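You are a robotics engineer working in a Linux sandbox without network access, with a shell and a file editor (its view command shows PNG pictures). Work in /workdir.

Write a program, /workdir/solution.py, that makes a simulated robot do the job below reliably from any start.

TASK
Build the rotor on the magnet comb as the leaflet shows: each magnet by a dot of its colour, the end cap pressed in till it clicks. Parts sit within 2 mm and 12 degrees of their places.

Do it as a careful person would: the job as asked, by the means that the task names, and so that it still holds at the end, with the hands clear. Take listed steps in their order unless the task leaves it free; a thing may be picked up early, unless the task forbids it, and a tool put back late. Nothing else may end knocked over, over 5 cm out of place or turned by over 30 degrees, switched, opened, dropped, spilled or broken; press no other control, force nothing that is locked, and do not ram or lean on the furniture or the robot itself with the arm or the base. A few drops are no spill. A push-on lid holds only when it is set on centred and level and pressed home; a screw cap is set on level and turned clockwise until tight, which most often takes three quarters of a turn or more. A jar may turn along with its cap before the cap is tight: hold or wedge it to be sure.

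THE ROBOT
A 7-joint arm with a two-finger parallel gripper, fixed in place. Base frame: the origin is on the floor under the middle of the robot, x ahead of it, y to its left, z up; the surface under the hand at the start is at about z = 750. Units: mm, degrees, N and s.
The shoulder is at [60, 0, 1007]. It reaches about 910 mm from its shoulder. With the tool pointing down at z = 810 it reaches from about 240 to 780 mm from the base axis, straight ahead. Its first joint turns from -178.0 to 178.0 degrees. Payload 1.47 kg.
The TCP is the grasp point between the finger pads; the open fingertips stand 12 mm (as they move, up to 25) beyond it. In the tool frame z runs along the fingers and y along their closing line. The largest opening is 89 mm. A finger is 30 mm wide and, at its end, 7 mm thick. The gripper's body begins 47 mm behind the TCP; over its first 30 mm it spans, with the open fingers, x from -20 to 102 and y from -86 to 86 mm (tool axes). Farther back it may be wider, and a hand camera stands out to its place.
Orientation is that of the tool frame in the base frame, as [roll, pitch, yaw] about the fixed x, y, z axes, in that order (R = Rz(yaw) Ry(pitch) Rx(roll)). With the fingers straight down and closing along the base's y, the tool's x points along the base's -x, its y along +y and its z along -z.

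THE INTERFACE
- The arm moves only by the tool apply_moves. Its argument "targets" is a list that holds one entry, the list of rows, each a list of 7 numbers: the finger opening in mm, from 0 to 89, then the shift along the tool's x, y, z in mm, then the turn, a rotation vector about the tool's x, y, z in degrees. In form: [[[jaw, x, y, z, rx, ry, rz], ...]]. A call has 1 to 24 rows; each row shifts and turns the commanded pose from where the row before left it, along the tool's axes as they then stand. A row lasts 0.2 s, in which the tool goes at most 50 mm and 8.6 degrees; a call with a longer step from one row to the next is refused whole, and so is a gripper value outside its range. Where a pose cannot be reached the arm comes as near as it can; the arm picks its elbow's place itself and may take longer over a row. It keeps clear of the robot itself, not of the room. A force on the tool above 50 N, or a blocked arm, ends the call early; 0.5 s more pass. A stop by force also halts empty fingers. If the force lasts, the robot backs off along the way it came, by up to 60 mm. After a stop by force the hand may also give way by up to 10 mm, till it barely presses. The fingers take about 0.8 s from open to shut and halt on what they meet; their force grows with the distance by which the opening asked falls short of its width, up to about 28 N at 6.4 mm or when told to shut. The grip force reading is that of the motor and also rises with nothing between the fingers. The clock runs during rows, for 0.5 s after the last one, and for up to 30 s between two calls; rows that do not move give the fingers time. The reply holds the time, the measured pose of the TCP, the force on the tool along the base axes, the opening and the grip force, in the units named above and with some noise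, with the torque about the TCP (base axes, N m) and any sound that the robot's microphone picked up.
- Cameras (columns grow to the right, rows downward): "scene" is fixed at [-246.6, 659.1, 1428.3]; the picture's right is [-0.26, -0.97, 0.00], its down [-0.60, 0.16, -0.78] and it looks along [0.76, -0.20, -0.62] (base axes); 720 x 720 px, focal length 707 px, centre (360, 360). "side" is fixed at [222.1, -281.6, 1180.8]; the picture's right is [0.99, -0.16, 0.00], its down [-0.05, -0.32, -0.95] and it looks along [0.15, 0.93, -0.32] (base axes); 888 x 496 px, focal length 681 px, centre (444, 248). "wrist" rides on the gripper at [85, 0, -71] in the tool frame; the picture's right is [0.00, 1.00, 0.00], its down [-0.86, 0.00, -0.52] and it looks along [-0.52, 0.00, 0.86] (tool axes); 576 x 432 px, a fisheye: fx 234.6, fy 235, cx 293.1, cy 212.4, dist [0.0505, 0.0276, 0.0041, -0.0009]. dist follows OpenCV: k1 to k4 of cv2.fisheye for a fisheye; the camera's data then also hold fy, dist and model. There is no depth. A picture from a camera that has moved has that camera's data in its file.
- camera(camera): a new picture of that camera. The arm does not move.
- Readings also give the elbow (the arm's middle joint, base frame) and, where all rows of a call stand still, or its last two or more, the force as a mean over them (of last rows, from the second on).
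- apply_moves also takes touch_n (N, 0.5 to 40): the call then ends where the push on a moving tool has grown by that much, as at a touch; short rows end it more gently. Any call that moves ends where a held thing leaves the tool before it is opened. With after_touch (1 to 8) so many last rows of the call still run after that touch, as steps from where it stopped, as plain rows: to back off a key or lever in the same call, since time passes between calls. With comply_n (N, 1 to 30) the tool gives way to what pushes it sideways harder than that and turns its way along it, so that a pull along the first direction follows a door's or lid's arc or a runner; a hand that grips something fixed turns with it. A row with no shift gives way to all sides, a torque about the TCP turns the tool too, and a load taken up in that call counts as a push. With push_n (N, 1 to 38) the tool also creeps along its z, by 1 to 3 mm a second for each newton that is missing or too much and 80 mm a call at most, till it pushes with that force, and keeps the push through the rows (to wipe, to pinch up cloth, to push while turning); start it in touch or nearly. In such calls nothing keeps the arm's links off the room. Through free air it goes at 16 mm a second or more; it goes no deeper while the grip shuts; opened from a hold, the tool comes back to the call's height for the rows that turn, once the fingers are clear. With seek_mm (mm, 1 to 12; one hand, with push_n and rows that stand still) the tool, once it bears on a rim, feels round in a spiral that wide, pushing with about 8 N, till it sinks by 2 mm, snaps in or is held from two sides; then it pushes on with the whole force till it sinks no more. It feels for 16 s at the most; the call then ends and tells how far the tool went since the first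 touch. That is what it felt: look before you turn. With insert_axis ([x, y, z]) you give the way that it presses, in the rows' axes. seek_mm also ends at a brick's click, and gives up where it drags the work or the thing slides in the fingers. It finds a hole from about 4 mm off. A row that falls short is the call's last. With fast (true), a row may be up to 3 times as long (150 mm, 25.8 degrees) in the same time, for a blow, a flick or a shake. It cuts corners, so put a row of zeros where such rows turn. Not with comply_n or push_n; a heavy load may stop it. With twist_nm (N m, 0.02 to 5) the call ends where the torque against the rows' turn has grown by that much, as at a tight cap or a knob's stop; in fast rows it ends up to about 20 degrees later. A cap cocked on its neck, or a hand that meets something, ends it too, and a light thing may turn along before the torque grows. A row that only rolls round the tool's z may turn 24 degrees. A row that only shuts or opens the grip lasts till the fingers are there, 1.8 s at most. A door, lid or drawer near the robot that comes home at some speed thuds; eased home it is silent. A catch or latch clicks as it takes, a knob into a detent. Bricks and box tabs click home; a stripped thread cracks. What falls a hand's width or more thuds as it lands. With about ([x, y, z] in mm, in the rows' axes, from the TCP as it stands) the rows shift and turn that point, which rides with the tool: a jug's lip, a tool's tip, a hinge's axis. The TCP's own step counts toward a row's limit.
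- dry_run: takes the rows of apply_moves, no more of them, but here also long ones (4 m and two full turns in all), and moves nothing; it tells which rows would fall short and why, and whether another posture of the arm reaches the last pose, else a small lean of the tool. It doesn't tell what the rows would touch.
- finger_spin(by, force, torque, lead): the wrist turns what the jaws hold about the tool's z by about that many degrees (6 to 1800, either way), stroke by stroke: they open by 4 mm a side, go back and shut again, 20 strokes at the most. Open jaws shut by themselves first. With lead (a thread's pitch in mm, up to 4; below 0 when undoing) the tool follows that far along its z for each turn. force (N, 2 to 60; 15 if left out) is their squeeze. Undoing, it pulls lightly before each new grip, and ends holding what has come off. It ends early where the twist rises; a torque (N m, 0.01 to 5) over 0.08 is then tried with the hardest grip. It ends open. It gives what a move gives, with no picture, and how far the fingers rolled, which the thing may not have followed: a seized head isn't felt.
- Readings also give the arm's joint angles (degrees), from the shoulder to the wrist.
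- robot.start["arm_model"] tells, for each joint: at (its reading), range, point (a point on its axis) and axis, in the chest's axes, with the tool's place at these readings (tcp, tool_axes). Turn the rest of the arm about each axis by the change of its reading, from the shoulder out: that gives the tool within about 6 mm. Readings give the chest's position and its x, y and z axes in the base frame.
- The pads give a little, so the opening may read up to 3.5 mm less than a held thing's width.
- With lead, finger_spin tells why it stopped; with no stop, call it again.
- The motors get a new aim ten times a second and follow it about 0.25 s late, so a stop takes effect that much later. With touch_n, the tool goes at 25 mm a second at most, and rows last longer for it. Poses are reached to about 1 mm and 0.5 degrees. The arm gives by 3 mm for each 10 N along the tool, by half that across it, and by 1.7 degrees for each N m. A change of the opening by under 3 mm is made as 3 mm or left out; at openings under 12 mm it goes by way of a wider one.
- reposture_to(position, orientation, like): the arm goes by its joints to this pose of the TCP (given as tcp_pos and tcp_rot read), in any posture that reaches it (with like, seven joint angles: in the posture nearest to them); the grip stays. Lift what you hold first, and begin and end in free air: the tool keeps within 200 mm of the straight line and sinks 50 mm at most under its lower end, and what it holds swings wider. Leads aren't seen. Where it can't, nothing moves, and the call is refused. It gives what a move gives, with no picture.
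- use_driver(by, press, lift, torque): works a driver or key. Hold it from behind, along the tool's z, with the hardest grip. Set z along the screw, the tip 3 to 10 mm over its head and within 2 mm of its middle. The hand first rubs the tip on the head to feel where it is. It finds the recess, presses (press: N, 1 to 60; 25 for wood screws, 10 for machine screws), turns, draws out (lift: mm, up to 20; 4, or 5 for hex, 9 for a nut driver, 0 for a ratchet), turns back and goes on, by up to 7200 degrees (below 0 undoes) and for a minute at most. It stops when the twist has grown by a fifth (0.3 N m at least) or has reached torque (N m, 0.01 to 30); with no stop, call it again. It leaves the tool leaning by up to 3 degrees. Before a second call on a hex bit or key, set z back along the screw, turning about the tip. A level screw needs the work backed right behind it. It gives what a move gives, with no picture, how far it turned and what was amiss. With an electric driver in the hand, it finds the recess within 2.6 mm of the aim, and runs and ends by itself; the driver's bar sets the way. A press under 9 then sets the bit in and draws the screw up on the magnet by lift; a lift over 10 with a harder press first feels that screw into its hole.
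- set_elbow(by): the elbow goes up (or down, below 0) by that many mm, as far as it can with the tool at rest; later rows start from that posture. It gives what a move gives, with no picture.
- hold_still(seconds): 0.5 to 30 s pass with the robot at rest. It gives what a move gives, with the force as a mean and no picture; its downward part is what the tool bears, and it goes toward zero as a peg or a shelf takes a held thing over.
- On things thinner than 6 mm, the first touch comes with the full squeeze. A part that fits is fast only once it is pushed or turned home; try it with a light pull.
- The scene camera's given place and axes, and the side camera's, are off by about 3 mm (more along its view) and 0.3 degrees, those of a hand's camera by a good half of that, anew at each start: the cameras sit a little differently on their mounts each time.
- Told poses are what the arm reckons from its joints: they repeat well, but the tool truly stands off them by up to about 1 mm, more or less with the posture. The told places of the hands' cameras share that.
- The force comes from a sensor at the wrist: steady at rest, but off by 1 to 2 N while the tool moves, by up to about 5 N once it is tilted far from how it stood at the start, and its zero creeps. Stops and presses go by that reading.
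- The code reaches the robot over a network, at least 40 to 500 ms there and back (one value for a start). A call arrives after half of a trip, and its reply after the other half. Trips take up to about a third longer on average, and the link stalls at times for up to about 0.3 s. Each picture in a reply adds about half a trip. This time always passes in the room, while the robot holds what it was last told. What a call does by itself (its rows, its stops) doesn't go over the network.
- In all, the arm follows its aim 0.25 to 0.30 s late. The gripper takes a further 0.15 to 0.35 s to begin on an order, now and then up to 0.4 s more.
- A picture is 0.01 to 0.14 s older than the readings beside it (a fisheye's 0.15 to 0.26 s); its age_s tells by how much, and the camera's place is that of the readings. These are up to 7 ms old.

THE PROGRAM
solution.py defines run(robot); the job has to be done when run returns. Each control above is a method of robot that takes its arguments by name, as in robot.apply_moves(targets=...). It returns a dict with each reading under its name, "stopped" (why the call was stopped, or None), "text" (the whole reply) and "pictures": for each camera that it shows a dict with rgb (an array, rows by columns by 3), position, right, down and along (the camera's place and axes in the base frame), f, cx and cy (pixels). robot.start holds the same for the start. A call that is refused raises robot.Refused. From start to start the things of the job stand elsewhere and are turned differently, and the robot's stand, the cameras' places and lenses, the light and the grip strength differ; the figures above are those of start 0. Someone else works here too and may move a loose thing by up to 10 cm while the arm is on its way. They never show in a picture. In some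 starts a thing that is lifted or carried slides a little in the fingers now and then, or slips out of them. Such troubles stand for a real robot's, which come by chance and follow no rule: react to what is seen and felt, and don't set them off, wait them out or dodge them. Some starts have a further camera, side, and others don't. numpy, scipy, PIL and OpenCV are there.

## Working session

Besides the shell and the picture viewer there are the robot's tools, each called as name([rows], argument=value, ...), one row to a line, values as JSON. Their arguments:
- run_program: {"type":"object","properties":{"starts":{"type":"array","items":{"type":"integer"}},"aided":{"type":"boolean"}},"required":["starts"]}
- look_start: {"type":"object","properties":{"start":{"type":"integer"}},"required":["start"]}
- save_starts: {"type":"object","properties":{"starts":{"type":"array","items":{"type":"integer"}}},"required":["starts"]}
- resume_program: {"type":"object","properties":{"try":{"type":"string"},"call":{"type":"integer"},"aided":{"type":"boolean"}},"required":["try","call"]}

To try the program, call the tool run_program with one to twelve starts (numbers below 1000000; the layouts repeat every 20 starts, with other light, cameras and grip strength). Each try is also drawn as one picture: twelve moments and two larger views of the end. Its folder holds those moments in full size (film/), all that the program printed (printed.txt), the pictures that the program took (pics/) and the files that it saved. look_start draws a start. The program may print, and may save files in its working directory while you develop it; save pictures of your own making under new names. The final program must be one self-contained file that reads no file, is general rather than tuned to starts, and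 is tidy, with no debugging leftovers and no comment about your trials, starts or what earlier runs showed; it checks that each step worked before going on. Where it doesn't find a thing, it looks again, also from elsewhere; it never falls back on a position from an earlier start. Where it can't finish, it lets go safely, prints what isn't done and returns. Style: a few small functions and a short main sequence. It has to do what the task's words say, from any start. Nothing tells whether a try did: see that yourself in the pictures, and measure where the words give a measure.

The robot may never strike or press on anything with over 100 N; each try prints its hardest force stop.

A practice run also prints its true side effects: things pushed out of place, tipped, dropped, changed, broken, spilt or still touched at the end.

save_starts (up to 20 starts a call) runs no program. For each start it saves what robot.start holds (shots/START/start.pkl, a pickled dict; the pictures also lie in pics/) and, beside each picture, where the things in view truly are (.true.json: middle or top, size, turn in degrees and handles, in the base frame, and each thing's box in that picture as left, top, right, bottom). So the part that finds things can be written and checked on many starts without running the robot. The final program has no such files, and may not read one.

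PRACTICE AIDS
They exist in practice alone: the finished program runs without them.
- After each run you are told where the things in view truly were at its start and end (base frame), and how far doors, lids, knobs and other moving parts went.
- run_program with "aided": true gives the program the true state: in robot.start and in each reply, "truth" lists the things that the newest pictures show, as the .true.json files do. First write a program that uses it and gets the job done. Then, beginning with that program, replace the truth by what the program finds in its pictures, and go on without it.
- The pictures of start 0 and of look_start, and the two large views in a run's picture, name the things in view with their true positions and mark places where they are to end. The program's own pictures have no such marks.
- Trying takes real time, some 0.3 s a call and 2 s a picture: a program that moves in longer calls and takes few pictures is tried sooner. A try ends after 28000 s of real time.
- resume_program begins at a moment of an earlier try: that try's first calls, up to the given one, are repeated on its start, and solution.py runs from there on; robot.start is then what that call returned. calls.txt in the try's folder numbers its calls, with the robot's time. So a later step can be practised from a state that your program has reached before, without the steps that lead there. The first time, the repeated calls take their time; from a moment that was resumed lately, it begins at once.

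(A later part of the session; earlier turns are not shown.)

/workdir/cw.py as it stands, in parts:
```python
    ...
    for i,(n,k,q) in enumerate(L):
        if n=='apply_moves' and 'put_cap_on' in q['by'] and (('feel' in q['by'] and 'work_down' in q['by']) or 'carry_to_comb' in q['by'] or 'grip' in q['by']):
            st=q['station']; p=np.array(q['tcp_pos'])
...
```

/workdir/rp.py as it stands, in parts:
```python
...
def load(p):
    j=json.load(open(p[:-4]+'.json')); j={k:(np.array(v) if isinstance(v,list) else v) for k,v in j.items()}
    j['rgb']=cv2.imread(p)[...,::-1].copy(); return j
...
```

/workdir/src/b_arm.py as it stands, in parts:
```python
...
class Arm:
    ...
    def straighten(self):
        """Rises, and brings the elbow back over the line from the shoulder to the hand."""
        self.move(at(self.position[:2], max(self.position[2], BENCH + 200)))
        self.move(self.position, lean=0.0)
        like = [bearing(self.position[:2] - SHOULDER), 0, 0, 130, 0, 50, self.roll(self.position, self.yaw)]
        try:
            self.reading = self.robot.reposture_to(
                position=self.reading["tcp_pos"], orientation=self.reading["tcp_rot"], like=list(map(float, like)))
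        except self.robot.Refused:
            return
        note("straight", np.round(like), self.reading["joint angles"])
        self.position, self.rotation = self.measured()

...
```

run_program(starts=[12000,12022,12044,12066,12088,12110,12132,12154,12176,12199,12211,12238], aided=false)

```text
start 12000: the program ran to its end; ended at 580 s after 335 calls; force stops 0; side effects: none; picture: runs/046_start12000/film.png
truly, at the start (base frame, mm): steel rotor ring middle [318.0, 694.0, 769.0], turned -74.0 degrees; red magnet blank middle [230.0, 587.0, 772.0], turned -45.0 degrees; red magnet blank middle [250.0, 567.0, 772.0], turned -45.0 degrees; red magnet blank middle [270.0, 547.0, 772.0], turned -45.0 degrees; red magnet blank middle [290.0, 528.0, 772.0], turned -45.0 degrees; red magnet blank middle [271.0, 608.0, 772.0], turned -45.0 degrees; red magnet blank middle [291.0, 588.0, 772.0], turned -45.0 degrees; red magnet blank middle [311.0, 569.0, 772.0], turned -45.0 degrees; blue magnet blank middle [471.0, 347.0, 772.0], turned -45.0 degrees; blue magnet blank middle [491.0, 327.0, 772.0], turned -45.0 degrees; blue magnet blank middle [510.0, 307.0, 772.0], turned -45.0 degrees; blue magnet blank middle [530.0, 287.0, 772.0], turned -45.0 degrees; blue magnet blank middle [512.0, 368.0, 772.0], turned -45.0 degrees; blue magnet blank middle [532.0, 348.0, 772.0], turned -45.0 degrees; blue magnet blank middle [551.0, 328.0, 772.0], turned -45.0 degrees; spoked end cap middle [628.0, 401.0, 761.0], turned 132.0 degrees
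truly, at the end (base frame, mm): steel rotor ring middle [459.0, 516.0, 793.0], turned -109.0 degrees; red magnet blank middle [482.0, 524.0, 790.0], turned -72.0 degrees; red magnet blank middle [467.0, 539.0, 790.0], turned -19.0 degrees; red magnet blank middle [446.0, 537.0, 790.0], turned 32.0 degrees; red magnet blank middle [435.0, 519.0, 790.0], turned -97.0 degrees; red magnet blank middle [442.0, 499.0, 790.0], turned -45.0 degrees; red magnet blank middle [462.0, 492.0, 790.0], turned 7.0 degrees; red magnet blank middle [480.0, 503.0, 790.0], turned 58.0 degrees; blue magnet blank middle [476.0, 533.0, 790.0], turned -44.0 degrees; blue magnet blank middle [457.0, 541.0, 790.0], turned 6.0 degrees; blue magnet blank middle [439.0, 529.0, 790.0], turned 57.0 degrees; blue magnet blank middle [437.0, 509.0, 790.0], turned -71.0 degrees; blue magnet blank middle [451.0, 494.0, 790.0], turned -20.0 degrees; blue magnet blank middle [484.0, 514.0, 790.0], turned -96.0 degrees; blue magnet blank middle [472.0, 496.0, 790.0], turned 30.0 degrees; spoked end cap middle [459.0, 516.0, 818.0], turned -165.0 degrees
The rotor is built.

start 12022: the program ran to its end; ended at 758 s after 441 calls; force stops 0; side effects: none; picture: runs/046_start12022/film.png
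truly, at the start (base frame, mm): steel rotor ring middle [380.0, 336.0, 769.0], turned -87.0 degrees; red magnet blank middle [230.0, 516.0, 772.0], turned -45.0 degrees; red magnet blank middle [250.0, 496.0, 772.0], turned -45.0 degrees; red magnet blank middle [270.0, 477.0, 772.0], turned -45.0 degrees; red magnet blank middle [290.0, 457.0, 772.0], turned -45.0 degrees; red magnet blank middle [271.0, 538.0, 772.0], turned -45.0 degrees; red magnet blank middle [291.0, 518.0, 772.0], turned -45.0 degrees; red magnet blank middle [311.0, 498.0, 772.0], turned -45.0 degrees; blue magnet blank middle [471.0, 276.0, 772.0], turned -45.0 degrees; blue magnet blank middle [491.0, 256.0, 772.0], turned -45.0 degrees; blue magnet blank middle [510.0, 236.0, 772.0], turned -45.0 degrees; blue magnet blank middle [530.0, 217.0, 772.0], turned -45.0 degrees; blue magnet blank middle [512.0, 297.0, 772.0], turned -45.0 degrees; blue magnet blank middle [532.0, 277.0, 772.0], turned -45.0 degrees; blue magnet blank middle [551.0, 258.0, 772.0], turned -45.0 degrees; spoked end cap middle [591.0, 310.0, 761.0], turned -70.0 degrees
truly, at the end (base frame, mm): steel rotor ring middle [459.0, 445.0, 793.0], turned -93.0 degrees; red magnet blank middle [482.0, 453.0, 790.0], turned -69.0 degrees; red magnet blank middle [467.0, 469.0, 790.0], turned -20.0 degrees; red magnet blank middle [446.0, 466.0, 790.0], turned 34.0 degrees; red magnet blank middle [436.0, 448.0, 790.0], turned -97.0 degrees; red magnet blank middle [480.0, 433.0, 790.0], turned 58.0 degrees; red magnet blank middle [442.0, 429.0, 790.0], turned -43.0 degrees; red magnet blank middle [462.0, 422.0, 790.0], turned 8.0 degrees; blue magnet blank middle [477.0, 463.0, 790.0], turned -45.0 degrees; blue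 magnet blank middle [457.0, 470.0, 790.0], turned 6.0 degrees; blue magnet blank middle [439.0, 458.0, 790.0], turned 60.0 degrees; blue magnet blank middle [436.0, 438.0, 790.0], turned -72.0 degrees; blue magnet blank middle [451.0, 423.0, 790.0], turned -14.0 degrees; blue magnet blank middle [472.0, 426.0, 790.0], turned -148.0 degrees; blue magnet blank middle [484.0, 443.0, 790.0], turned -96.0 degrees; spoked end cap middle [459.0, 445.0, 818.0], turned -45.0 degrees
The rotor is built.

start 12044: the program ran to its end; ended at 589 s after 296 calls; force stops 0; side effects: none; picture: runs/046_start12044/film.png
truly, at the start (base frame, mm): steel rotor ring middle [479.0, 353.0, 769.0], turned -4.0 degrees; red magnet blank middle [124.0, 481.0, 772.0], turned -45.0 degrees; red magnet blank middle [144.0, 461.0, 772.0], turned -45.0 degrees; red magnet blank middle [164.0, 441.0, 772.0], turned -45.0 degrees; red magnet blank middle [184.0, 422.0, 772.0], turned -45.0 degrees; red magnet blank middle [165.0, 502.0, 772.0], turned -45.0 degrees; red magnet blank middle [185.0, 482.0, 772.0], turned -45.0 degrees; red magnet blank middle [205.0, 463.0, 772.0], turned -45.0 degrees; blue magnet blank middle [365.0, 241.0, 772.0], turned -45.0 degrees; blue magnet blank middle [385.0, 221.0, 772.0], turned -45.0 degrees; blue magnet blank middle [404.0, 201.0, 772.0], turned -45.0 degrees; blue magnet blank middle [424.0, 181.0, 772.0], turned -45.0 degrees; blue magnet blank middle [406.0, 262.0, 772.0], turned -45.0 degrees; blue magnet blank middle [426.0, 242.0, 772.0], turned -45.0 degrees; blue magnet blank middle [445.0, 222.0, 772.0], turned -45.0 degrees; spoked end cap middle [266.0, 279.0, 761.0], turned 85.0 degrees
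truly, at the end (base frame, mm): steel rotor ring middle [353.0, 410.0, 793.0], turned -160.0 degrees; red magnet blank middle [376.0, 418.0, 790.0], turned -69.0 degrees; red magnet blank middle [362.0, 433.0, 790.0], turned -19.0 degrees; red magnet blank middle [340.0, 430.0, 790.0], turned 34.0 degrees; red magnet blank middle [329.0, 413.0, 790.0], turned 84.0 degrees; red magnet blank middle [337.0, 393.0, 790.0], turned -45.0 degrees; red magnet blank middle [356.0, 386.0, 790.0], turned 6.0 degrees; red magnet blank middle [374.0, 397.0, 790.0], turned -124.0 degrees; blue magnet blank middle [371.0, 427.0, 790.0], turned -48.0 degrees; blue magnet blank middle [350.0, 434.0, 790.0], turned 7.0 degrees; blue magnet blank middle [333.0, 423.0, 790.0], turned 58.0 degrees; blue magnet blank middle [330.0, 403.0, 790.0], turned -71.0 degrees; blue magnet blank middle [346.0, 388.0, 790.0], turned -19.0 degrees; blue magnet blank middle [366.0, 390.0, 790.0], turned -148.0 degrees; blue magnet blank middle [377.0, 407.0, 790.0], turned 88.0 degrees; spoked end cap middle [353.0, 410.0, 818.0], turned 74.0 degrees
The rotor is built.

start 12066: the program ran to its end; ended at 555 s after 310 calls; force stops 0; side effects: none; picture: runs/046_start12066/film.png
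truly, at the start (base frame, mm): steel rotor ring middle [343.0, 211.0, 769.0], turned 121.0 degrees; red magnet blank middle [195.0, 410.0, 772.0], turned -45.0 degrees; red magnet blank middle [215.0, 390.0, 772.0], turned -45.0 degrees; red magnet blank middle [235.0, 371.0, 772.0], turned -45.0 degrees; red magnet blank middle [254.0, 351.0, 772.0], turned -45.0 degrees; red magnet blank middle [236.0, 431.0, 772.0], turned -45.0 degrees; red magnet blank middle [256.0, 412.0, 772.0], turned -45.0 degrees; red magnet blank middle [276.0, 392.0, 772.0], turned -45.0 degrees; blue magnet blank middle [436.0, 170.0, 772.0], turned -45.0 degrees; blue magnet blank middle [455.0, 150.0, 772.0], turned -45.0 degrees; blue magnet blank middle [475.0, 130.0, 772.0], turned -45.0 degrees; blue magnet blank middle [495.0, 111.0, 772.0], turned -45.0 degrees; blue magnet blank middle [477.0, 191.0, 772.0], turned -45.0 degrees; blue magnet blank middle [496.0, 171.0, 772.0], turned -45.0 degrees; blue magnet blank middle [516.0, 152.0, 772.0], turned -45.0 degrees; spoked end cap middle [611.0, 205.0, 761.0], turned 9.0 degrees
truly, at the end (base frame, mm): steel rotor ring middle [424.0, 339.0, 793.0], turned 156.0 degrees; red magnet blank middle [447.0, 348.0, 790.0], turned -70.0 degrees; red magnet blank middle [432.0, 363.0, 790.0], turned -19.0 degrees; red magnet blank middle [412.0, 360.0, 790.0], turned 30.0 degrees; red magnet blank middle [400.0, 342.0, 790.0], turned -97.0 degrees; red magnet blank middle [408.0, 323.0, 790.0], turned -45.0 degrees; red magnet blank middle [426.0, 316.0, 790.0], turned 6.0 degrees; red magnet blank middle [445.0, 327.0, 790.0], turned 58.0 degrees; blue magnet blank middle [441.0, 357.0, 790.0], turned -45.0 degrees; blue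 magnet blank middle [421.0, 364.0, 790.0], turned 7.0 degrees; blue magnet blank middle [403.0, 352.0, 790.0], turned 59.0 degrees; blue magnet blank middle [401.0, 332.0, 790.0], turned -73.0 degrees; blue magnet blank middle [416.0, 317.0, 790.0], turned -20.0 degrees; blue magnet blank middle [437.0, 319.0, 790.0], turned -148.0 degrees; blue magnet blank middle [448.0, 336.0, 790.0], turned -96.0 degrees; spoked end cap middle [424.0, 339.0, 818.0], turned 75.0 degrees
The rotor is built.

start 12088: the program ran to its end; ended at 674 s after 382 calls; force stops 0; side effects: none; picture: runs/046_start12088/film.png
truly, at the start (base frame, mm): steel rotor ring middle [483.0, 198.0, 769.0], turned 21.0 degrees; red magnet blank middle [336.0, 410.0, 772.0], turned -45.0 degrees; red magnet blank middle [356.0, 390.0, 772.0], turned -45.0 degrees; red magnet blank middle [376.0, 371.0, 772.0], turned -45.0 degrees; red magnet blank middle [396.0, 351.0, 772.0], turned -45.0 degrees; red magnet blank middle [377.0, 431.0, 772.0], turned -45.0 degrees; red magnet blank middle [397.0, 412.0, 772.0], turned -45.0 degrees; red magnet blank middle [417.0, 392.0, 772.0], turned -45.0 degrees; blue magnet blank middle [577.0, 170.0, 772.0], turned -45.0 degrees; blue magnet blank middle [597.0, 150.0, 772.0], turned -45.0 degrees; blue magnet blank middle [617.0, 130.0, 772.0], turned -45.0 degrees; blue magnet blank middle [636.0, 111.0, 772.0], turned -45.0 degrees; blue magnet blank middle [618.0, 191.0, 772.0], turned -45.0 degrees; blue magnet blank middle [638.0, 171.0, 772.0], turned -45.0 degrees; blue magnet blank middle [658.0, 152.0, 772.0], turned -45.0 degrees; spoked end cap middle [751.0, 182.0, 761.0], turned 110.0 degrees
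truly, at the end (base frame, mm): steel rotor ring middle [565.0, 339.0, 793.0], turned 46.0 degrees; red magnet blank middle [588.0, 348.0, 790.0], turned -67.0 degrees; red magnet blank middle [574.0, 363.0, 790.0], turned -21.0 degrees; red magnet blank middle [586.0, 327.0, 790.0], turned -122.0 degrees; red magnet blank middle [552.0, 360.0, 790.0], turned 33.0 degrees; red magnet blank middle [542.0, 342.0, 790.0], turned -94.0 degrees; red magnet blank middle [549.0, 323.0, 790.0], turned -44.0 degrees; red magnet blank middle [568.0, 316.0, 790.0], turned 7.0 degrees; blue magnet blank middle [582.0, 357.0, 790.0], turned -41.0 degrees; blue magnet blank middle [563.0, 364.0, 790.0], turned 5.0 degrees; blue magnet blank middle [545.0, 353.0, 790.0], turned 57.0 degrees; blue magnet blank middle [543.0, 331.0, 790.0], turned -70.0 degrees; blue magnet blank middle [557.0, 317.0, 790.0], turned -21.0 degrees; blue magnet blank middle [579.0, 319.0, 790.0], turned -148.0 degrees; blue magnet blank middle [589.0, 337.0, 790.0], turned -96.0 degrees; spoked end cap middle [565.0, 339.0, 818.0], turned 135.0 degrees
The rotor is built.

start 12110: the program ran to its end; ended at 483 s after 292 calls; force stops 0; side effects: none; picture: runs/046_start12110/film.png
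truly, at the start (base frame, mm): steel rotor ring middle [379.0, 505.0, 769.0], turned -140.0 degrees; red magnet blank middle [266.0, 410.0, 772.0], turned -45.0 degrees; red magnet blank middle [286.0, 390.0, 772.0], turned -45.0 degrees; red magnet blank middle [305.0, 371.0, 772.0], turned -45.0 degrees; red magnet blank middle [325.0, 351.0, 772.0], turned -45.0 degrees; red magnet blank middle [307.0, 431.0, 772.0], turned -45.0 degrees; red magnet blank middle [327.0, 412.0, 772.0], turned -45.0 degrees; red magnet blank middle [346.0, 392.0, 772.0], turned -45.0 degrees; blue magnet blank middle [506.0, 170.0, 772.0], turned -45.0 degrees; blue magnet blank middle [526.0, 150.0, 772.0], turned -45.0 degrees; blue magnet blank middle [546.0, 130.0, 772.0], turned -45.0 degrees; blue magnet blank middle [566.0, 111.0, 772.0], turned -45.0 degrees; blue magnet blank middle [547.0, 191.0, 772.0], turned -45.0 degrees; blue magnet blank middle [567.0, 171.0, 772.0], turned -45.0 degrees; blue magnet blank middle [587.0, 152.0, 772.0], turned -45.0 degrees; spoked end cap middle [412.0, 260.0, 761.0], turned 99.0 degrees
truly, at the end (base frame, mm): steel rotor ring middle [495.0, 339.0, 793.0], turned 65.0 degrees; red magnet blank middle [518.0, 347.0, 790.0], turned -71.0 degrees; red magnet blank middle [503.0, 362.0, 790.0], turned -20.0 degrees; red magnet blank middle [482.0, 360.0, 790.0], turned 33.0 degrees; red magnet blank middle [471.0, 342.0, 790.0], turned -94.0 degrees; red magnet blank middle [478.0, 323.0, 790.0], turned -45.0 degrees; red magnet blank middle [497.0, 316.0, 790.0], turned 6.0 degrees; red magnet blank middle [515.0, 326.0, 790.0], turned 59.0 degrees; blue magnet blank middle [512.0, 357.0, 790.0], turned -43.0 degrees; blue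 magnet blank middle [492.0, 364.0, 790.0], turned 7.0 degrees; blue magnet blank middle [475.0, 353.0, 790.0], turned 58.0 degrees; blue magnet blank middle [472.0, 332.0, 790.0], turned -70.0 degrees; blue magnet blank middle [487.0, 317.0, 790.0], turned -19.0 degrees; blue magnet blank middle [508.0, 319.0, 790.0], turned -149.0 degrees; blue magnet blank middle [519.0, 337.0, 790.0], turned -96.0 degrees; spoked end cap middle [495.0, 339.0, 818.0], turned 135.0 degrees
The rotor is built.

start 12132: the program ran to its end; ended at 519 s after 292 calls; force stops 0; side effects: none; picture: runs/046_start12132/film.png
truly, at the start (base frame, mm): steel rotor ring middle [398.0, 333.0, 769.0], turned 16.0 degrees; red magnet blank middle [301.0, 516.0, 772.0], turned -45.0 degrees; red magnet blank middle [321.0, 496.0, 772.0], turned -45.0 degrees; red magnet blank middle [341.0, 477.0, 772.0], turned -45.0 degrees; red magnet blank middle [361.0, 457.0, 772.0], turned -45.0 degrees; red magnet blank middle [342.0, 537.0, 772.0], turned -45.0 degrees; red magnet blank middle [362.0, 518.0, 772.0], turned -45.0 degrees; red magnet blank middle [382.0, 498.0, 772.0], turned -45.0 degrees; blue magnet blank middle [542.0, 276.0, 772.0], turned -45.0 degrees; blue magnet blank middle [561.0, 256.0, 772.0], turned -45.0 degrees; blue magnet blank middle [581.0, 236.0, 772.0], turned -45.0 degrees; blue magnet blank middle [601.0, 216.0, 772.0], turned -45.0 degrees; blue magnet blank middle [583.0, 297.0, 772.0], turned -45.0 degrees; blue magnet blank middle [602.0, 277.0, 772.0], turned -45.0 degrees; blue magnet blank middle [622.0, 257.0, 772.0], turned -45.0 degrees; spoked end cap middle [645.0, 351.0, 761.0], turned 86.0 degrees
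truly, at the end (base frame, mm): steel rotor ring middle [530.0, 445.0, 793.0], turned 21.0 degrees; red magnet blank middle [553.0, 453.0, 790.0], turned -70.0 degrees; red magnet blank middle [538.0, 468.0, 790.0], turned -20.0 degrees; red magnet blank middle [517.0, 466.0, 790.0], turned 30.0 degrees; red magnet blank middle [507.0, 449.0, 790.0], turned -96.0 degrees; red magnet blank middle [513.0, 428.0, 790.0], turned -45.0 degrees; red magnet blank middle [533.0, 421.0, 790.0], turned 10.0 degrees; red magnet blank middle [551.0, 433.0, 790.0], turned 58.0 degrees; blue magnet blank middle [547.0, 463.0, 790.0], turned -45.0 degrees; blue magnet blank middle [528.0, 469.0, 790.0], turned 7.0 degrees; blue magnet blank middle [510.0, 458.0, 790.0], turned 57.0 degrees; blue magnet blank middle [508.0, 438.0, 790.0], turned -70.0 degrees; blue magnet blank middle [522.0, 423.0, 790.0], turned -17.0 degrees; blue magnet blank middle [543.0, 425.0, 790.0], turned -153.0 degrees; blue magnet blank middle [555.0, 443.0, 790.0], turned -96.0 degrees; spoked end cap middle [530.0, 445.0, 818.0], turned 135.0 degrees
The rotor is built.

start 12154: the program ran to its end; ended at 504 s after 307 calls; force stops 0; side effects: none; picture: runs/046_start12154/film.png
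truly, at the start (base frame, mm): steel rotor ring middle [462.0, 531.0, 769.0], turned -42.0 degrees; red magnet blank middle [336.0, 481.0, 772.0], turned -45.0 degrees; red magnet blank middle [356.0, 461.0, 772.0], turned -45.0 degrees; red magnet blank middle [376.0, 441.0, 772.0], turned -45.0 degrees; red magnet blank middle [396.0, 422.0, 772.0], turned -45.0 degrees; red magnet blank middle [377.0, 502.0, 772.0], turned -45.0 degrees; red magnet blank middle [397.0, 482.0, 772.0], turned -45.0 degrees; red magnet blank middle [417.0, 463.0, 772.0], turned -45.0 degrees; blue magnet blank middle [577.0, 241.0, 772.0], turned -45.0 degrees; blue magnet blank middle [597.0, 221.0, 772.0], turned -45.0 degrees; blue magnet blank middle [617.0, 201.0, 772.0], turned -45.0 degrees; blue magnet blank middle [636.0, 181.0, 772.0], turned -45.0 degrees; blue magnet blank middle [618.0, 262.0, 772.0], turned -45.0 degrees; blue magnet blank middle [638.0, 242.0, 772.0], turned -45.0 degrees; blue magnet blank middle [658.0, 222.0, 772.0], turned -45.0 degrees; spoked end cap middle [723.0, 267.0, 761.0], turned 48.0 degrees
truly, at the end (base frame, mm): steel rotor ring middle [565.0, 410.0, 793.0], turned -47.0 degrees; red magnet blank middle [588.0, 418.0, 790.0], turned -69.0 degrees; red magnet blank middle [574.0, 433.0, 790.0], turned -19.0 degrees; red magnet blank middle [553.0, 431.0, 790.0], turned 33.0 degrees; red magnet blank middle [542.0, 413.0, 790.0], turned -96.0 degrees; red magnet blank middle [548.0, 393.0, 790.0], turned -44.0 degrees; red magnet blank middle [568.0, 386.0, 790.0], turned 9.0 degrees; red magnet blank middle [586.0, 397.0, 790.0], turned 58.0 degrees; blue magnet blank middle [582.0, 427.0, 790.0], turned -45.0 degrees; blue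 magnet blank middle [563.0, 434.0, 790.0], turned 6.0 degrees; blue magnet blank middle [545.0, 423.0, 790.0], turned 59.0 degrees; blue magnet blank middle [543.0, 402.0, 790.0], turned -71.0 degrees; blue magnet blank middle [558.0, 387.0, 790.0], turned -17.0 degrees; blue magnet blank middle [578.0, 390.0, 790.0], turned -148.0 degrees; blue magnet blank middle [589.0, 407.0, 790.0], turned -96.0 degrees; spoked end cap middle [565.0, 410.0, 818.0], turned 76.0 degrees
The rotor is built.

start 12176: the program ran to its end; ended at 539 s after 293 calls; force stops 0; side effects: none; picture: runs/046_start12176/film.png
truly, at the start (base frame, mm): steel rotor ring middle [361.0, -51.0, 769.0], turned 122.0 degrees; red magnet blank middle [378.0, 202.0, 772.0], turned -90.0 degrees; red magnet blank middle [378.0, 174.0, 772.0], turned -90.0 degrees; red magnet blank middle [378.0, 146.0, 772.0], turned -90.0 degrees; red magnet blank middle [378.0, 118.0, 772.0], turned -90.0 degrees; red magnet blank middle [422.0, 188.0, 772.0], turned -90.0 degrees; red magnet blank middle [422.0, 160.0, 772.0], turned -90.0 degrees; red magnet blank middle [422.0, 132.0, 772.0], turned -90.0 degrees; blue magnet blank middle [378.0, -138.0, 772.0], turned -90.0 degrees; blue magnet blank middle [378.0, -166.0, 772.0], turned -90.0 degrees; blue magnet blank middle [378.0, -194.0, 772.0], turned -90.0 degrees; blue magnet blank middle [378.0, -222.0, 772.0], turned -90.0 degrees; blue magnet blank middle [422.0, -152.0, 772.0], turned -90.0 degrees; blue magnet blank middle [422.0, -180.0, 772.0], turned -90.0 degrees; blue magnet blank middle [422.0, -208.0, 772.0], turned -90.0 degrees; spoked end cap middle [514.0, -180.0, 761.0], turned -29.0 degrees
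truly, at the end (base frame, mm): steel rotor ring middle [490.0, -10.0, 793.0], turned 172.0 degrees; red magnet blank middle [512.0, 1.0, 790.0], turned -64.0 degrees; red magnet blank middle [496.0, 14.0, 790.0], turned -14.0 degrees; red magnet blank middle [475.0, 9.0, 790.0], turned -142.0 degrees; red magnet blank middle [466.0, -10.0, 790.0], turned -90.0 degrees; red magnet blank middle [475.0, -29.0, 790.0], turned -41.0 degrees; red magnet blank middle [496.0, -33.0, 790.0], turned 15.0 degrees; red magnet blank middle [512.0, -20.0, 790.0], turned -116.0 degrees; blue magnet blank middle [505.0, 9.0, 790.0], turned -39.0 degrees; blue magnet blank middle [484.0, 14.0, 790.0], turned 13.0 degrees; blue magnet blank middle [468.0, 1.0, 790.0], turned -115.0 degrees; blue magnet blank middle [468.0, -20.0, 790.0], turned -69.0 degrees; blue magnet blank middle [485.0, -33.0, 790.0], turned 169.0 degrees; blue magnet blank middle [505.0, -29.0, 790.0], turned -142.0 degrees; blue magnet blank middle [514.0, -10.0, 790.0], turned -90.0 degrees; spoked end cap middle [490.0, -10.0, 818.0], turned 30.0 degrees
The rotor is built.

start 12199: the program ran to its end; ended at 575 s after 308 calls; force stops 0; side effects: none; picture: runs/046_start12199/film.png
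truly, at the start (base frame, mm): steel rotor ring middle [392.0, 272.0, 769.0], turned -60.0 degrees; red magnet blank middle [266.0, 481.0, 772.0], turned -45.0 degrees; red magnet blank middle [285.0, 461.0, 772.0], turned -45.0 degrees; red magnet blank middle [305.0, 441.0, 772.0], turned -45.0 degrees; red magnet blank middle [325.0, 422.0, 772.0], turned -45.0 degrees; red magnet blank middle [307.0, 502.0, 772.0], turned -45.0 degrees; red magnet blank middle [326.0, 482.0, 772.0], turned -45.0 degrees; red magnet blank middle [346.0, 463.0, 772.0], turned -45.0 degrees; blue magnet blank middle [506.0, 241.0, 772.0], turned -45.0 degrees; blue magnet blank middle [526.0, 221.0, 772.0], turned -45.0 degrees; blue magnet blank middle [546.0, 201.0, 772.0], turned -45.0 degrees; blue magnet blank middle [566.0, 181.0, 772.0], turned -45.0 degrees; blue magnet blank middle [547.0, 262.0, 772.0], turned -45.0 degrees; blue magnet blank middle [567.0, 242.0, 772.0], turned -45.0 degrees; blue magnet blank middle [587.0, 222.0, 772.0], turned -45.0 degrees; spoked end cap middle [598.0, 338.0, 761.0], turned -106.0 degrees
truly, at the end (base frame, mm): steel rotor ring middle [495.0, 410.0, 793.0], turned -65.0 degrees; red magnet blank middle [518.0, 419.0, 790.0], turned -70.0 degrees; red magnet blank middle [502.0, 433.0, 790.0], turned -20.0 degrees; red magnet blank middle [482.0, 431.0, 790.0], turned 32.0 degrees; red magnet blank middle [471.0, 413.0, 790.0], turned -96.0 degrees; red magnet blank middle [478.0, 393.0, 790.0], turned -45.0 degrees; red magnet blank middle [498.0, 386.0, 790.0], turned 6.0 degrees; red magnet blank middle [515.0, 397.0, 790.0], turned 56.0 degrees; blue magnet blank middle [512.0, 427.0, 790.0], turned -45.0 degrees;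 blue magnet blank middle [492.0, 434.0, 790.0], turned 7.0 degrees; blue magnet blank middle [475.0, 423.0, 790.0], turned 58.0 degrees; blue magnet blank middle [472.0, 402.0, 790.0], turned -71.0 degrees; blue magnet blank middle [487.0, 387.0, 790.0], turned -19.0 degrees; blue magnet blank middle [508.0, 390.0, 790.0], turned -152.0 degrees; blue magnet blank middle [518.0, 407.0, 790.0], turned -96.0 degrees; spoked end cap middle [495.0, 410.0, 818.0], turned -45.0 degrees
The rotor is built.

start 12211: the program ran to its end; ended at 887 s after 475 calls; force stops 0; side effects: none; picture: runs/046_start12211/film.png
truly, at the start (base frame, mm): steel rotor ring middle [558.0, 484.0, 769.0], turned -161.0 degrees; red magnet blank middle [372.0, 446.0, 772.0], turned -45.0 degrees; red magnet blank middle [392.0, 426.0, 772.0], turned -45.0 degrees; red magnet blank middle [411.0, 406.0, 772.0], turned -45.0 degrees; red magnet blank middle [431.0, 386.0, 772.0], turned -45.0 degrees; red magnet blank middle [413.0, 467.0, 772.0], turned -45.0 degrees; red magnet blank middle [433.0, 447.0, 772.0], turned -45.0 degrees; red magnet blank middle [452.0, 427.0, 772.0], turned -45.0 degrees; blue magnet blank middle [612.0, 205.0, 772.0], turned -45.0 degrees; blue magnet blank middle [632.0, 186.0, 772.0], turned -45.0 degrees; blue magnet blank middle [652.0, 166.0, 772.0], turned -45.0 degrees; blue magnet blank middle [672.0, 146.0, 772.0], turned -45.0 degrees; blue magnet blank middle [653.0, 227.0, 772.0], turned -45.0 degrees; blue magnet blank middle [673.0, 207.0, 772.0], turned -45.0 degrees; blue magnet blank middle [693.0, 187.0, 772.0], turned -45.0 degrees; spoked end cap middle [712.0, 303.0, 761.0], turned -180.0 degrees
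truly, at the end (base frame, mm): 
The rotor is built.

start 12238: the program ran to its end; ended at 566 s after 290 calls; force stops 0; side effects: none; picture: runs/046_start12238/film.png
truly, at the start (base frame, mm): steel rotor ring middle [305.0, 278.0, 769.0], turned -21.0 degrees; red magnet blank middle [378.0, 252.0, 772.0], turned -90.0 degrees; red magnet blank middle [378.0, 224.0, 772.0], turned -90.0 degrees; red magnet blank middle [378.0, 196.0, 772.0], turned -90.0 degrees; red magnet blank middle [378.0, 168.0, 772.0], turned -90.0 degrees; red magnet blank middle [422.0, 238.0, 772.0], turned -90.0 degrees; red magnet blank middle [422.0, 210.0, 772.0], turned -90.0 degrees; red magnet blank middle [422.0, 182.0, 772.0], turned -90.0 degrees; blue magnet blank middle [378.0, -88.0, 772.0], turned -90.0 degrees; blue magnet blank middle [378.0, -116.0, 772.0], turned -90.0 degrees; blue magnet blank middle [378.0, -144.0, 772.0], turned -90.0 degrees; blue magnet blank middle [378.0, -172.0, 772.0], turned -90.0 degrees; blue magnet blank middle [422.0, -102.0, 772.0], turned -90.0 degrees; blue magnet blank middle [422.0, -130.0, 772.0], turned -90.0 degrees; blue magnet blank middle [422.0, -158.0, 772.0], turned -90.0 degrees; spoked end cap middle [521.0, -108.0, 761.0], turned -77.0 degrees
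truly, at the end (base frame, mm): steel rotor ring middle [490.0, 40.0, 793.0], turned 19.0 degrees; red magnet blank middle [511.0, 51.0, 790.0], turned -65.0 degrees; red magnet blank middle [495.0, 63.0, 790.0], turned -13.0 degrees; red magnet blank middle [475.0, 59.0, 790.0], turned -142.0 degrees; red magnet blank middle [466.0, 40.0, 790.0], turned -88.0 degrees; red magnet blank middle [475.0, 21.0, 790.0], turned -39.0 degrees; red magnet blank middle [496.0, 16.0, 790.0], turned 13.0 degrees; red magnet blank middle [512.0, 29.0, 790.0], turned -116.0 degrees; blue magnet blank middle [505.0, 59.0, 790.0], turned -41.0 degrees; blue magnet blank middle [485.0, 63.0, 790.0], turned 13.0 degrees; blue magnet blank middle [468.0, 50.0, 790.0], turned -114.0 degrees; blue magnet blank middle [468.0, 30.0, 790.0], turned -64.0 degrees; blue magnet blank middle [485.0, 16.0, 790.0], turned 167.0 degrees; blue magnet blank middle [505.0, 21.0, 790.0], turned -142.0 degrees; blue magnet blank middle [514.0, 40.0, 790.0], turned -90.0 degrees; spoked end cap middle [490.0, 40.0, 818.0], turned -30.0 degrees
The rotor is built.
```

```bash
cd /workdir && for d in runs/046_start*; do echo -n "${d##*start}: "; awk '{print $4}' $d/calls.txt | grep -v hold_still | sed 's/apply_moves/m/;s/camera/C/;s/reposture_to/R/' | uniq -c | awk '{printf "%s%s ", ($1>1?$1:""), $2}' | sed 's/^.*3m C \([0-9]*m C m C m C [0-9][0-9]m\)/&/' | cut -c68-; echo; done | grep .; python3 - <<'E'
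import glob,cv2,json,numpy as np
T=[]
for d in sorted(glob.glob('/workdir/runs/046_start*')):
    P=sorted(glob.glob(d+'/pics/*wrist.png')); J=[json.load(open(p[:-4]+'.json')) for p in P]
    pos=np.array([j['position'] for j in J]); near=[i for i in range(len(P)) if np.linalg.norm(pos[i]-pos[-1])<60 and abs(pos[i,2]-pos[-1,2])<8]
    far=max(i for i in range(len(P)) if i not in near); before=max(i for i in near if i<far)
    for i in (before,near[-1]):
        im=cv2.imread(P[i]); j=J[i]; cx,cy=int(j['cx']),int(j['cy']-j['f']*0.553)
        c=cv2.resize(im[max(cy-70,0):max(cy-70,0)+160,cx-80:cx+80],(250,250),interpolation=cv2.INTER_CUBIC)
        cv2.putText(c,d.split('start')[1],(4,18),0,0.6,(0,0,255),2); T.append(c)
cv2.imwrite('/workdir/v/mont.png',np.vstack([np.hstack(T[i:i+6]) for i in range(0,24,6)]))
E
```

```text
12000:  m C m C 86m C m C m C 69m C m C 13m C m C m C m C m C m C m C m C m C 13m C m C m C m C 3m C 10m C 13m C 2m 
12022:  m C m C 57m C m C 25m C m C m C m C m C m C m C m C m C 12m C m C m C m C m C m C m C m C m C m C m C m C m C m C m C 16m C m C m C 3m R 15m C m C m C 13m C m C m C 85m C m C m C m C 3m C 10m C 13m C 2m 
12044:  m C m C 91m C m C m C 85m C m C m C m C 3m C 10m C 10m C 2m 
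12066: C m C m C 88m C m C m C 100m C m C m C m C 3m C 9m C 12m C 2m 
12088:  m C m C 33m C m C 49m C m C m C m C m C m C m C m C m C 15m C m C m C 3m R 15m C m C m C 13m C m C m C 85m C m C m C m C 3m C 9m C 12m C 2m 
12110:  m C m C 85m C m C m C 85m C m C m C m C 3m C 10m C 12m C 2m 
12132:  m C m C 85m C m C m C 85m C m C m C m C 3m C 10m C 12m C 2m 
12154:  m C m C 85m C m C m C 85m C m C m C m C 3m C 22m C 15m C 2m 
12176: C m C m C 85m C m C m C 85m C m C m C m C 3m C 9m C 13m C 2m 
12199:  m C 3m C 9m C m C m C 85m C m C m C 91m C m C m C m C 3m C 9m C 11m C 2m 
12211:  m C m C 20m C m C 61m C m C m C m C m C m C m C m C m C 15m C m C m C 3m R 15m C m C m C 13m C m C m C 20m C m C 61m C m C m C m C m C m C m C m C m C 16m C m C m C 3m R 15m C m C m C 13m C m C m C m C 3m C 9m C 15m C 2m 
12238: C m C m C 85m C m C m C 85m C m C m C m C 3m C 9m C 10m C 2m 
```

View /workdir/runs/046_start12211/film.png

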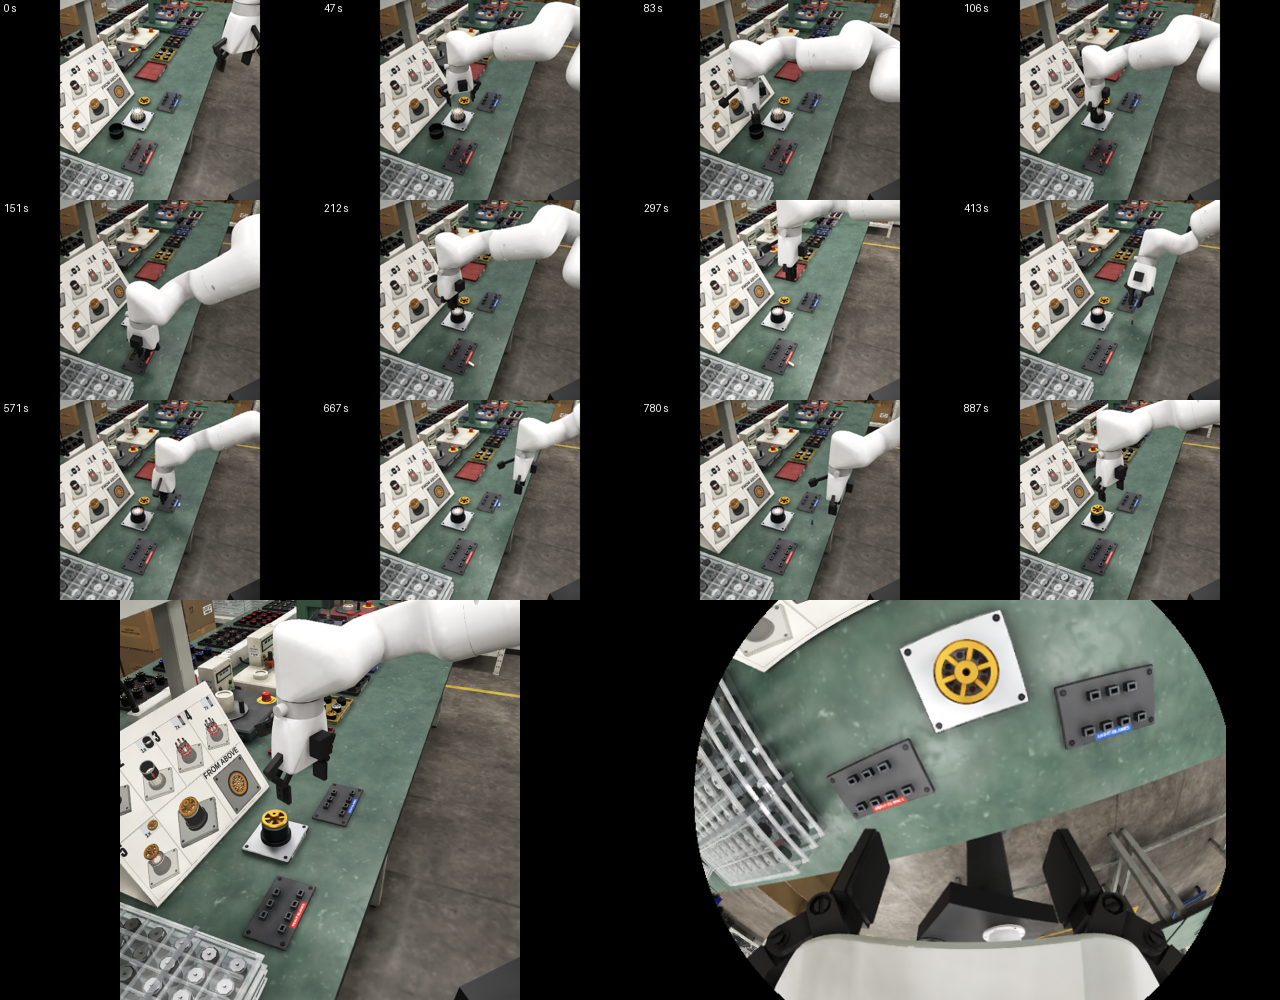

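View /workdir/v/mont.png

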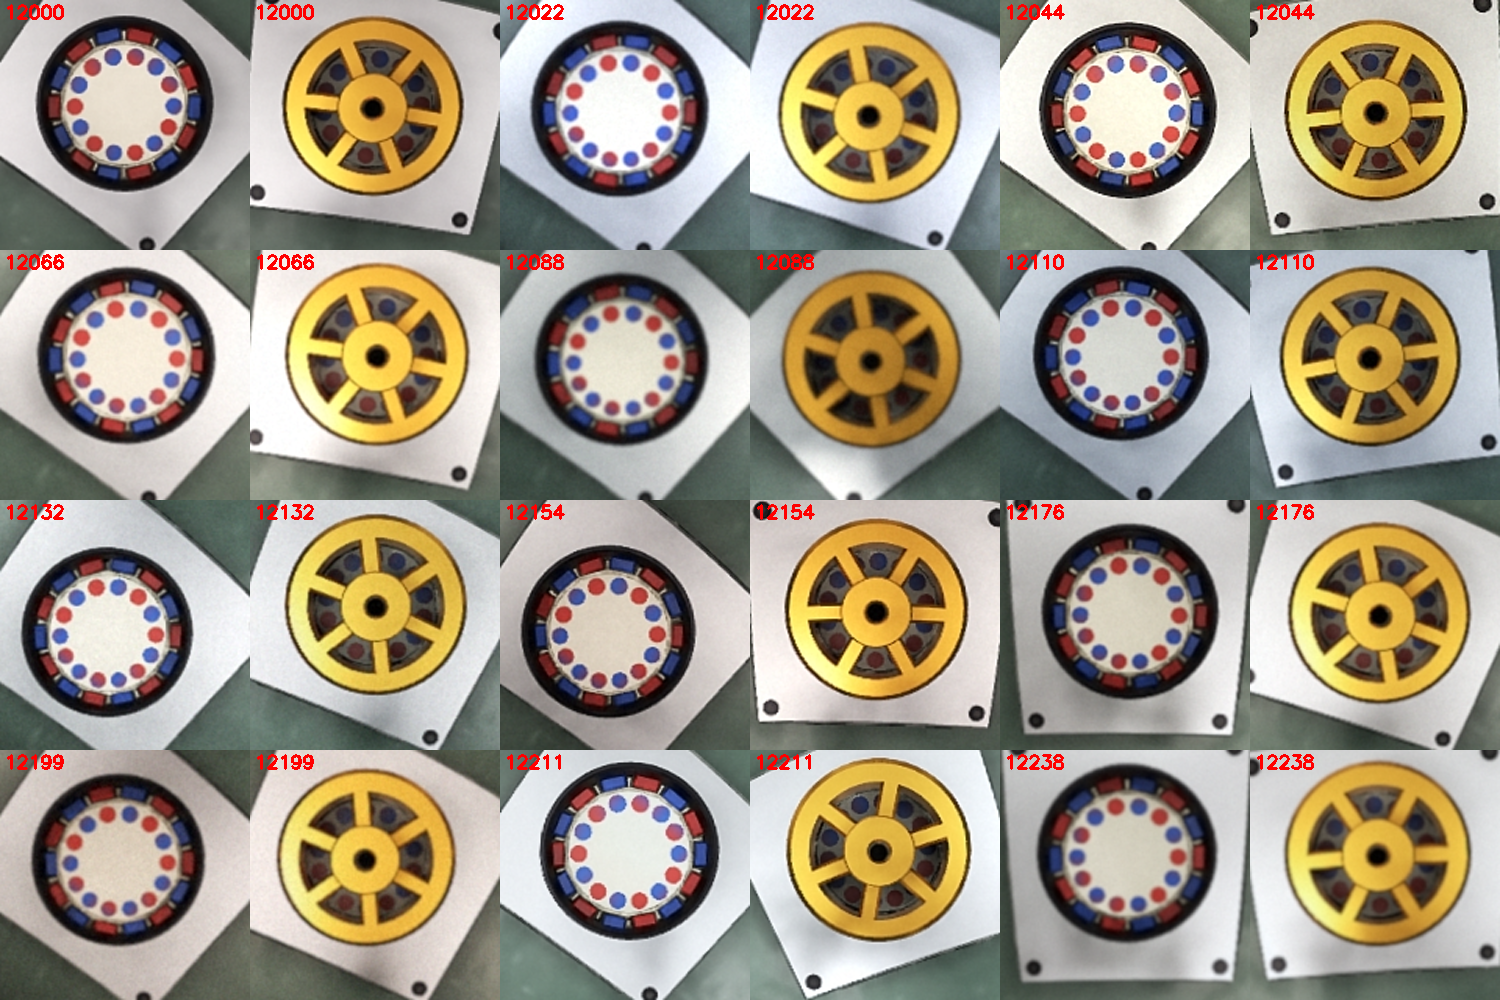

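```bash
cd /workdir && python3 - <<'E'
import glob,cv2,json,numpy as np,itertools
T=[]
for d in sorted(glob.glob('runs/045_start*')+glob.glob('runs/046_start*')):
    C=[l.split()[3] for l in open(d+'/calls.txt')]; C=[c for c in C if c!='hold_still']
    P=sorted(glob.glob(d+'/pics/*wrist.png'))[1:]
    runs=[];n=0
    for c in C:
        if c=='camera': runs.append(n); n=0
        else: n+=1
    s=d.split('start')[1]
    if len(runs)!=28: print(s,len(runs),len(P),runs)
    for k,n in enumerate(runs):
        if k>17 and 19<n<80 and runs[k+1]<=2 and k<len(runs)-3 and runs[k+2]!=1 :
            im=cv2.imread(P[k+1])[:250,110:480].copy(); cv2.putText(im,f'{s} #{k+1}',(4,18),0,0.6,(0,255,255),2); T.append(im)
while len(T)%4: T.append(np.zeros_like(T[0]))
cv2.imwrite('v/t.png',np.vstack([np.hstack(T[i:i+4]) for i in range(0,len(T),4)]))
E
```

```text
9023 32 32 [1, 6, 1, 1, 1, 1, 1, 2, 1, 1, 1, 1, 1, 1, 3, 9, 1, 1, 68, 2, 25, 1, 1, 44, 2, 49, 1, 1, 1, 3, 9, 10]
9111 44 44 [1, 6, 1, 1, 1, 1, 1, 2, 1, 1, 1, 1, 1, 1, 3, 9, 1, 1, 44, 1, 37, 1, 1, 1, 1, 1, 15, 1, 1, 19, 1, 1, 13, 1, 1, 69, 2, 25, 1, 1, 1, 3, 46, 15]
12000 39 39 [1, 6, 1, 1, 1, 1, 1, 2, 1, 1, 1, 1, 1, 1, 3, 9, 1, 1, 86, 1, 1, 69, 1, 13, 1, 1, 1, 1, 1, 1, 1, 1, 13, 1, 1, 1, 3, 10, 13]
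12022 60 60 [1, 6, 1, 1, 1, 1, 1, 2, 1, 1, 1, 1, 1, 1, 3, 9, 1, 1, 57, 1, 25, 1, 1, 1, 1, 1, 1, 1, 1, 12, 1, 1, 1, 1, 1, 1, 1, 1, 1, 1, 1, 1, 1, 1, 16, 1, 1, 19, 1, 1, 13, 1, 1, 85, 1, 1, 1, 3, 10, 13]
12088 45 45 [1, 6, 1, 1, 1, 1, 1, 2, 1, 1, 1, 1, 1, 1, 3, 9, 1, 1, 33, 1, 49, 1, 1, 1, 1, 1, 1, 1, 1, 15, 1, 1, 19, 1, 1, 13, 1, 1, 85, 1, 1, 1, 3, 9, 12]
12199 31 31 [1, 6, 1, 1, 1, 1, 1, 2, 1, 1, 1, 1, 1, 1, 3, 2, 1, 3, 9, 1, 1, 85, 1, 1, 91, 1, 1, 1, 3, 9, 11]
12211 62 62 [1, 6, 1, 1, 1, 1, 1, 2, 1, 1, 1, 1, 1, 1, 3, 9, 1, 1, 20, 1, 61, 1, 1, 1, 1, 1, 1, 1, 1, 15, 1, 1, 19, 1, 1, 13, 1, 1, 20, 1, 61, 1, 1, 1, 1, 1, 1, 1, 1, 16, 1, 1, 19, 1, 1, 13, 1, 1, 1, 3, 9, 15]
```

View /workdir/v/t.png

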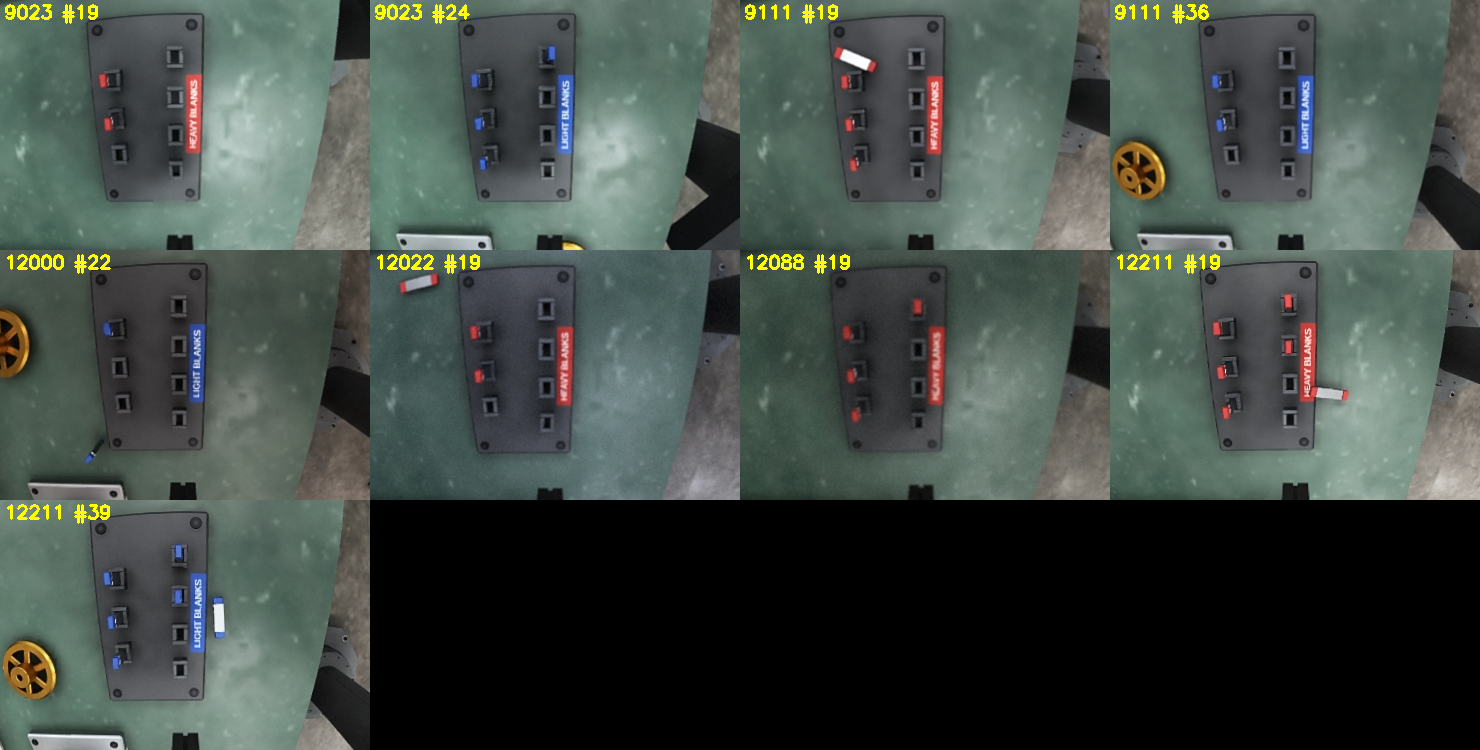

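```bash
cd /workdir && python3 - <<'E'
import glob,cv2,numpy as np
P=sorted(glob.glob('runs/046_start12199/pics/*wrist.png'))[1:]
T=[cv2.resize(cv2.imread(p),None,fx=.8,fy=.8) for p in P[12:18]]
cv2.imwrite('v/t.png',np.vstack([np.hstack(T[:3]),np.hstack(T[3:])]))
E
cmp solution.py runs/046_start12211/solution.py && cmp solution.py runs/045_start9001/solution.py && echo same; grep -n "#" solution.py | grep -v "# ----"; python3 -m pyflakes solution.py 2>&1 | head
```

```text
same
10:# Sizes in mm; heights count from the bench top.
483:        # Half of a small miss is taken to last, the rest to be scatter.
802:# The opening, the point of the pads that holds the thing, and lean, shift and height of that point before and after.
911:        # The pads take the part at the same place however the tool leans.
python3.13: No module named pyflakes
```

View /workdir/v/t.png

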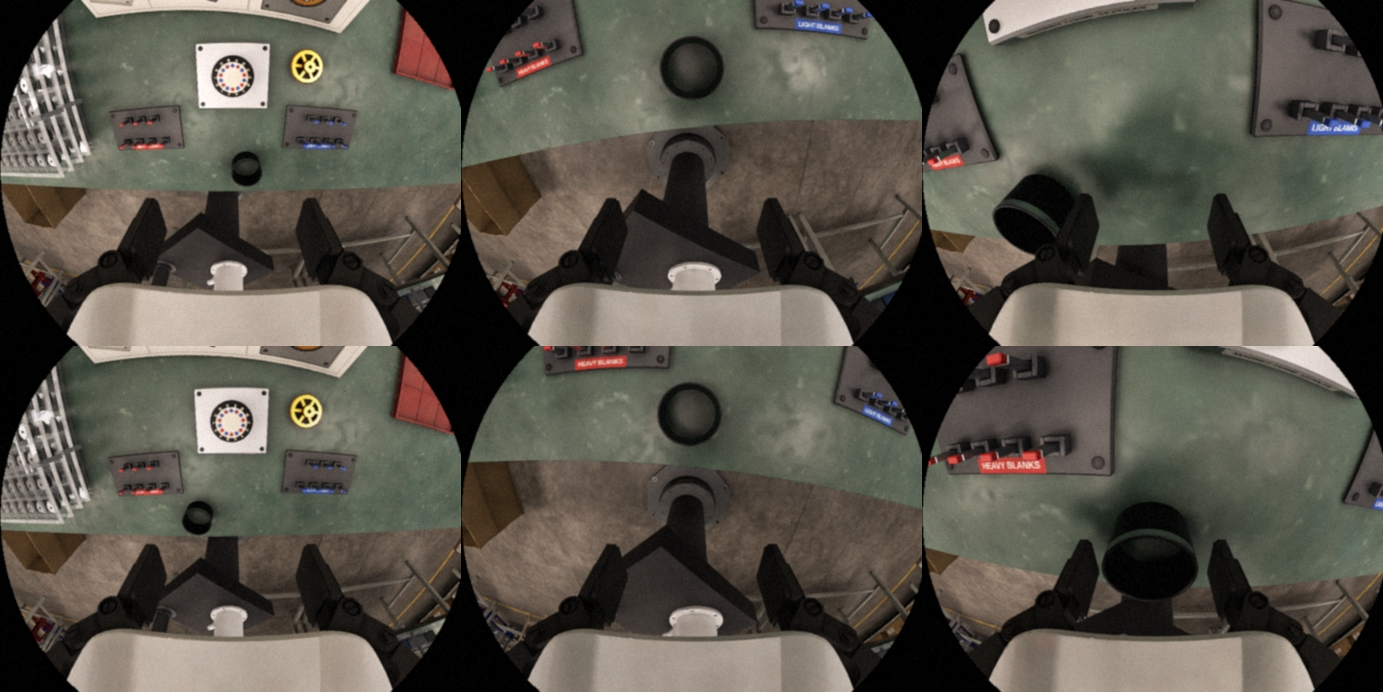

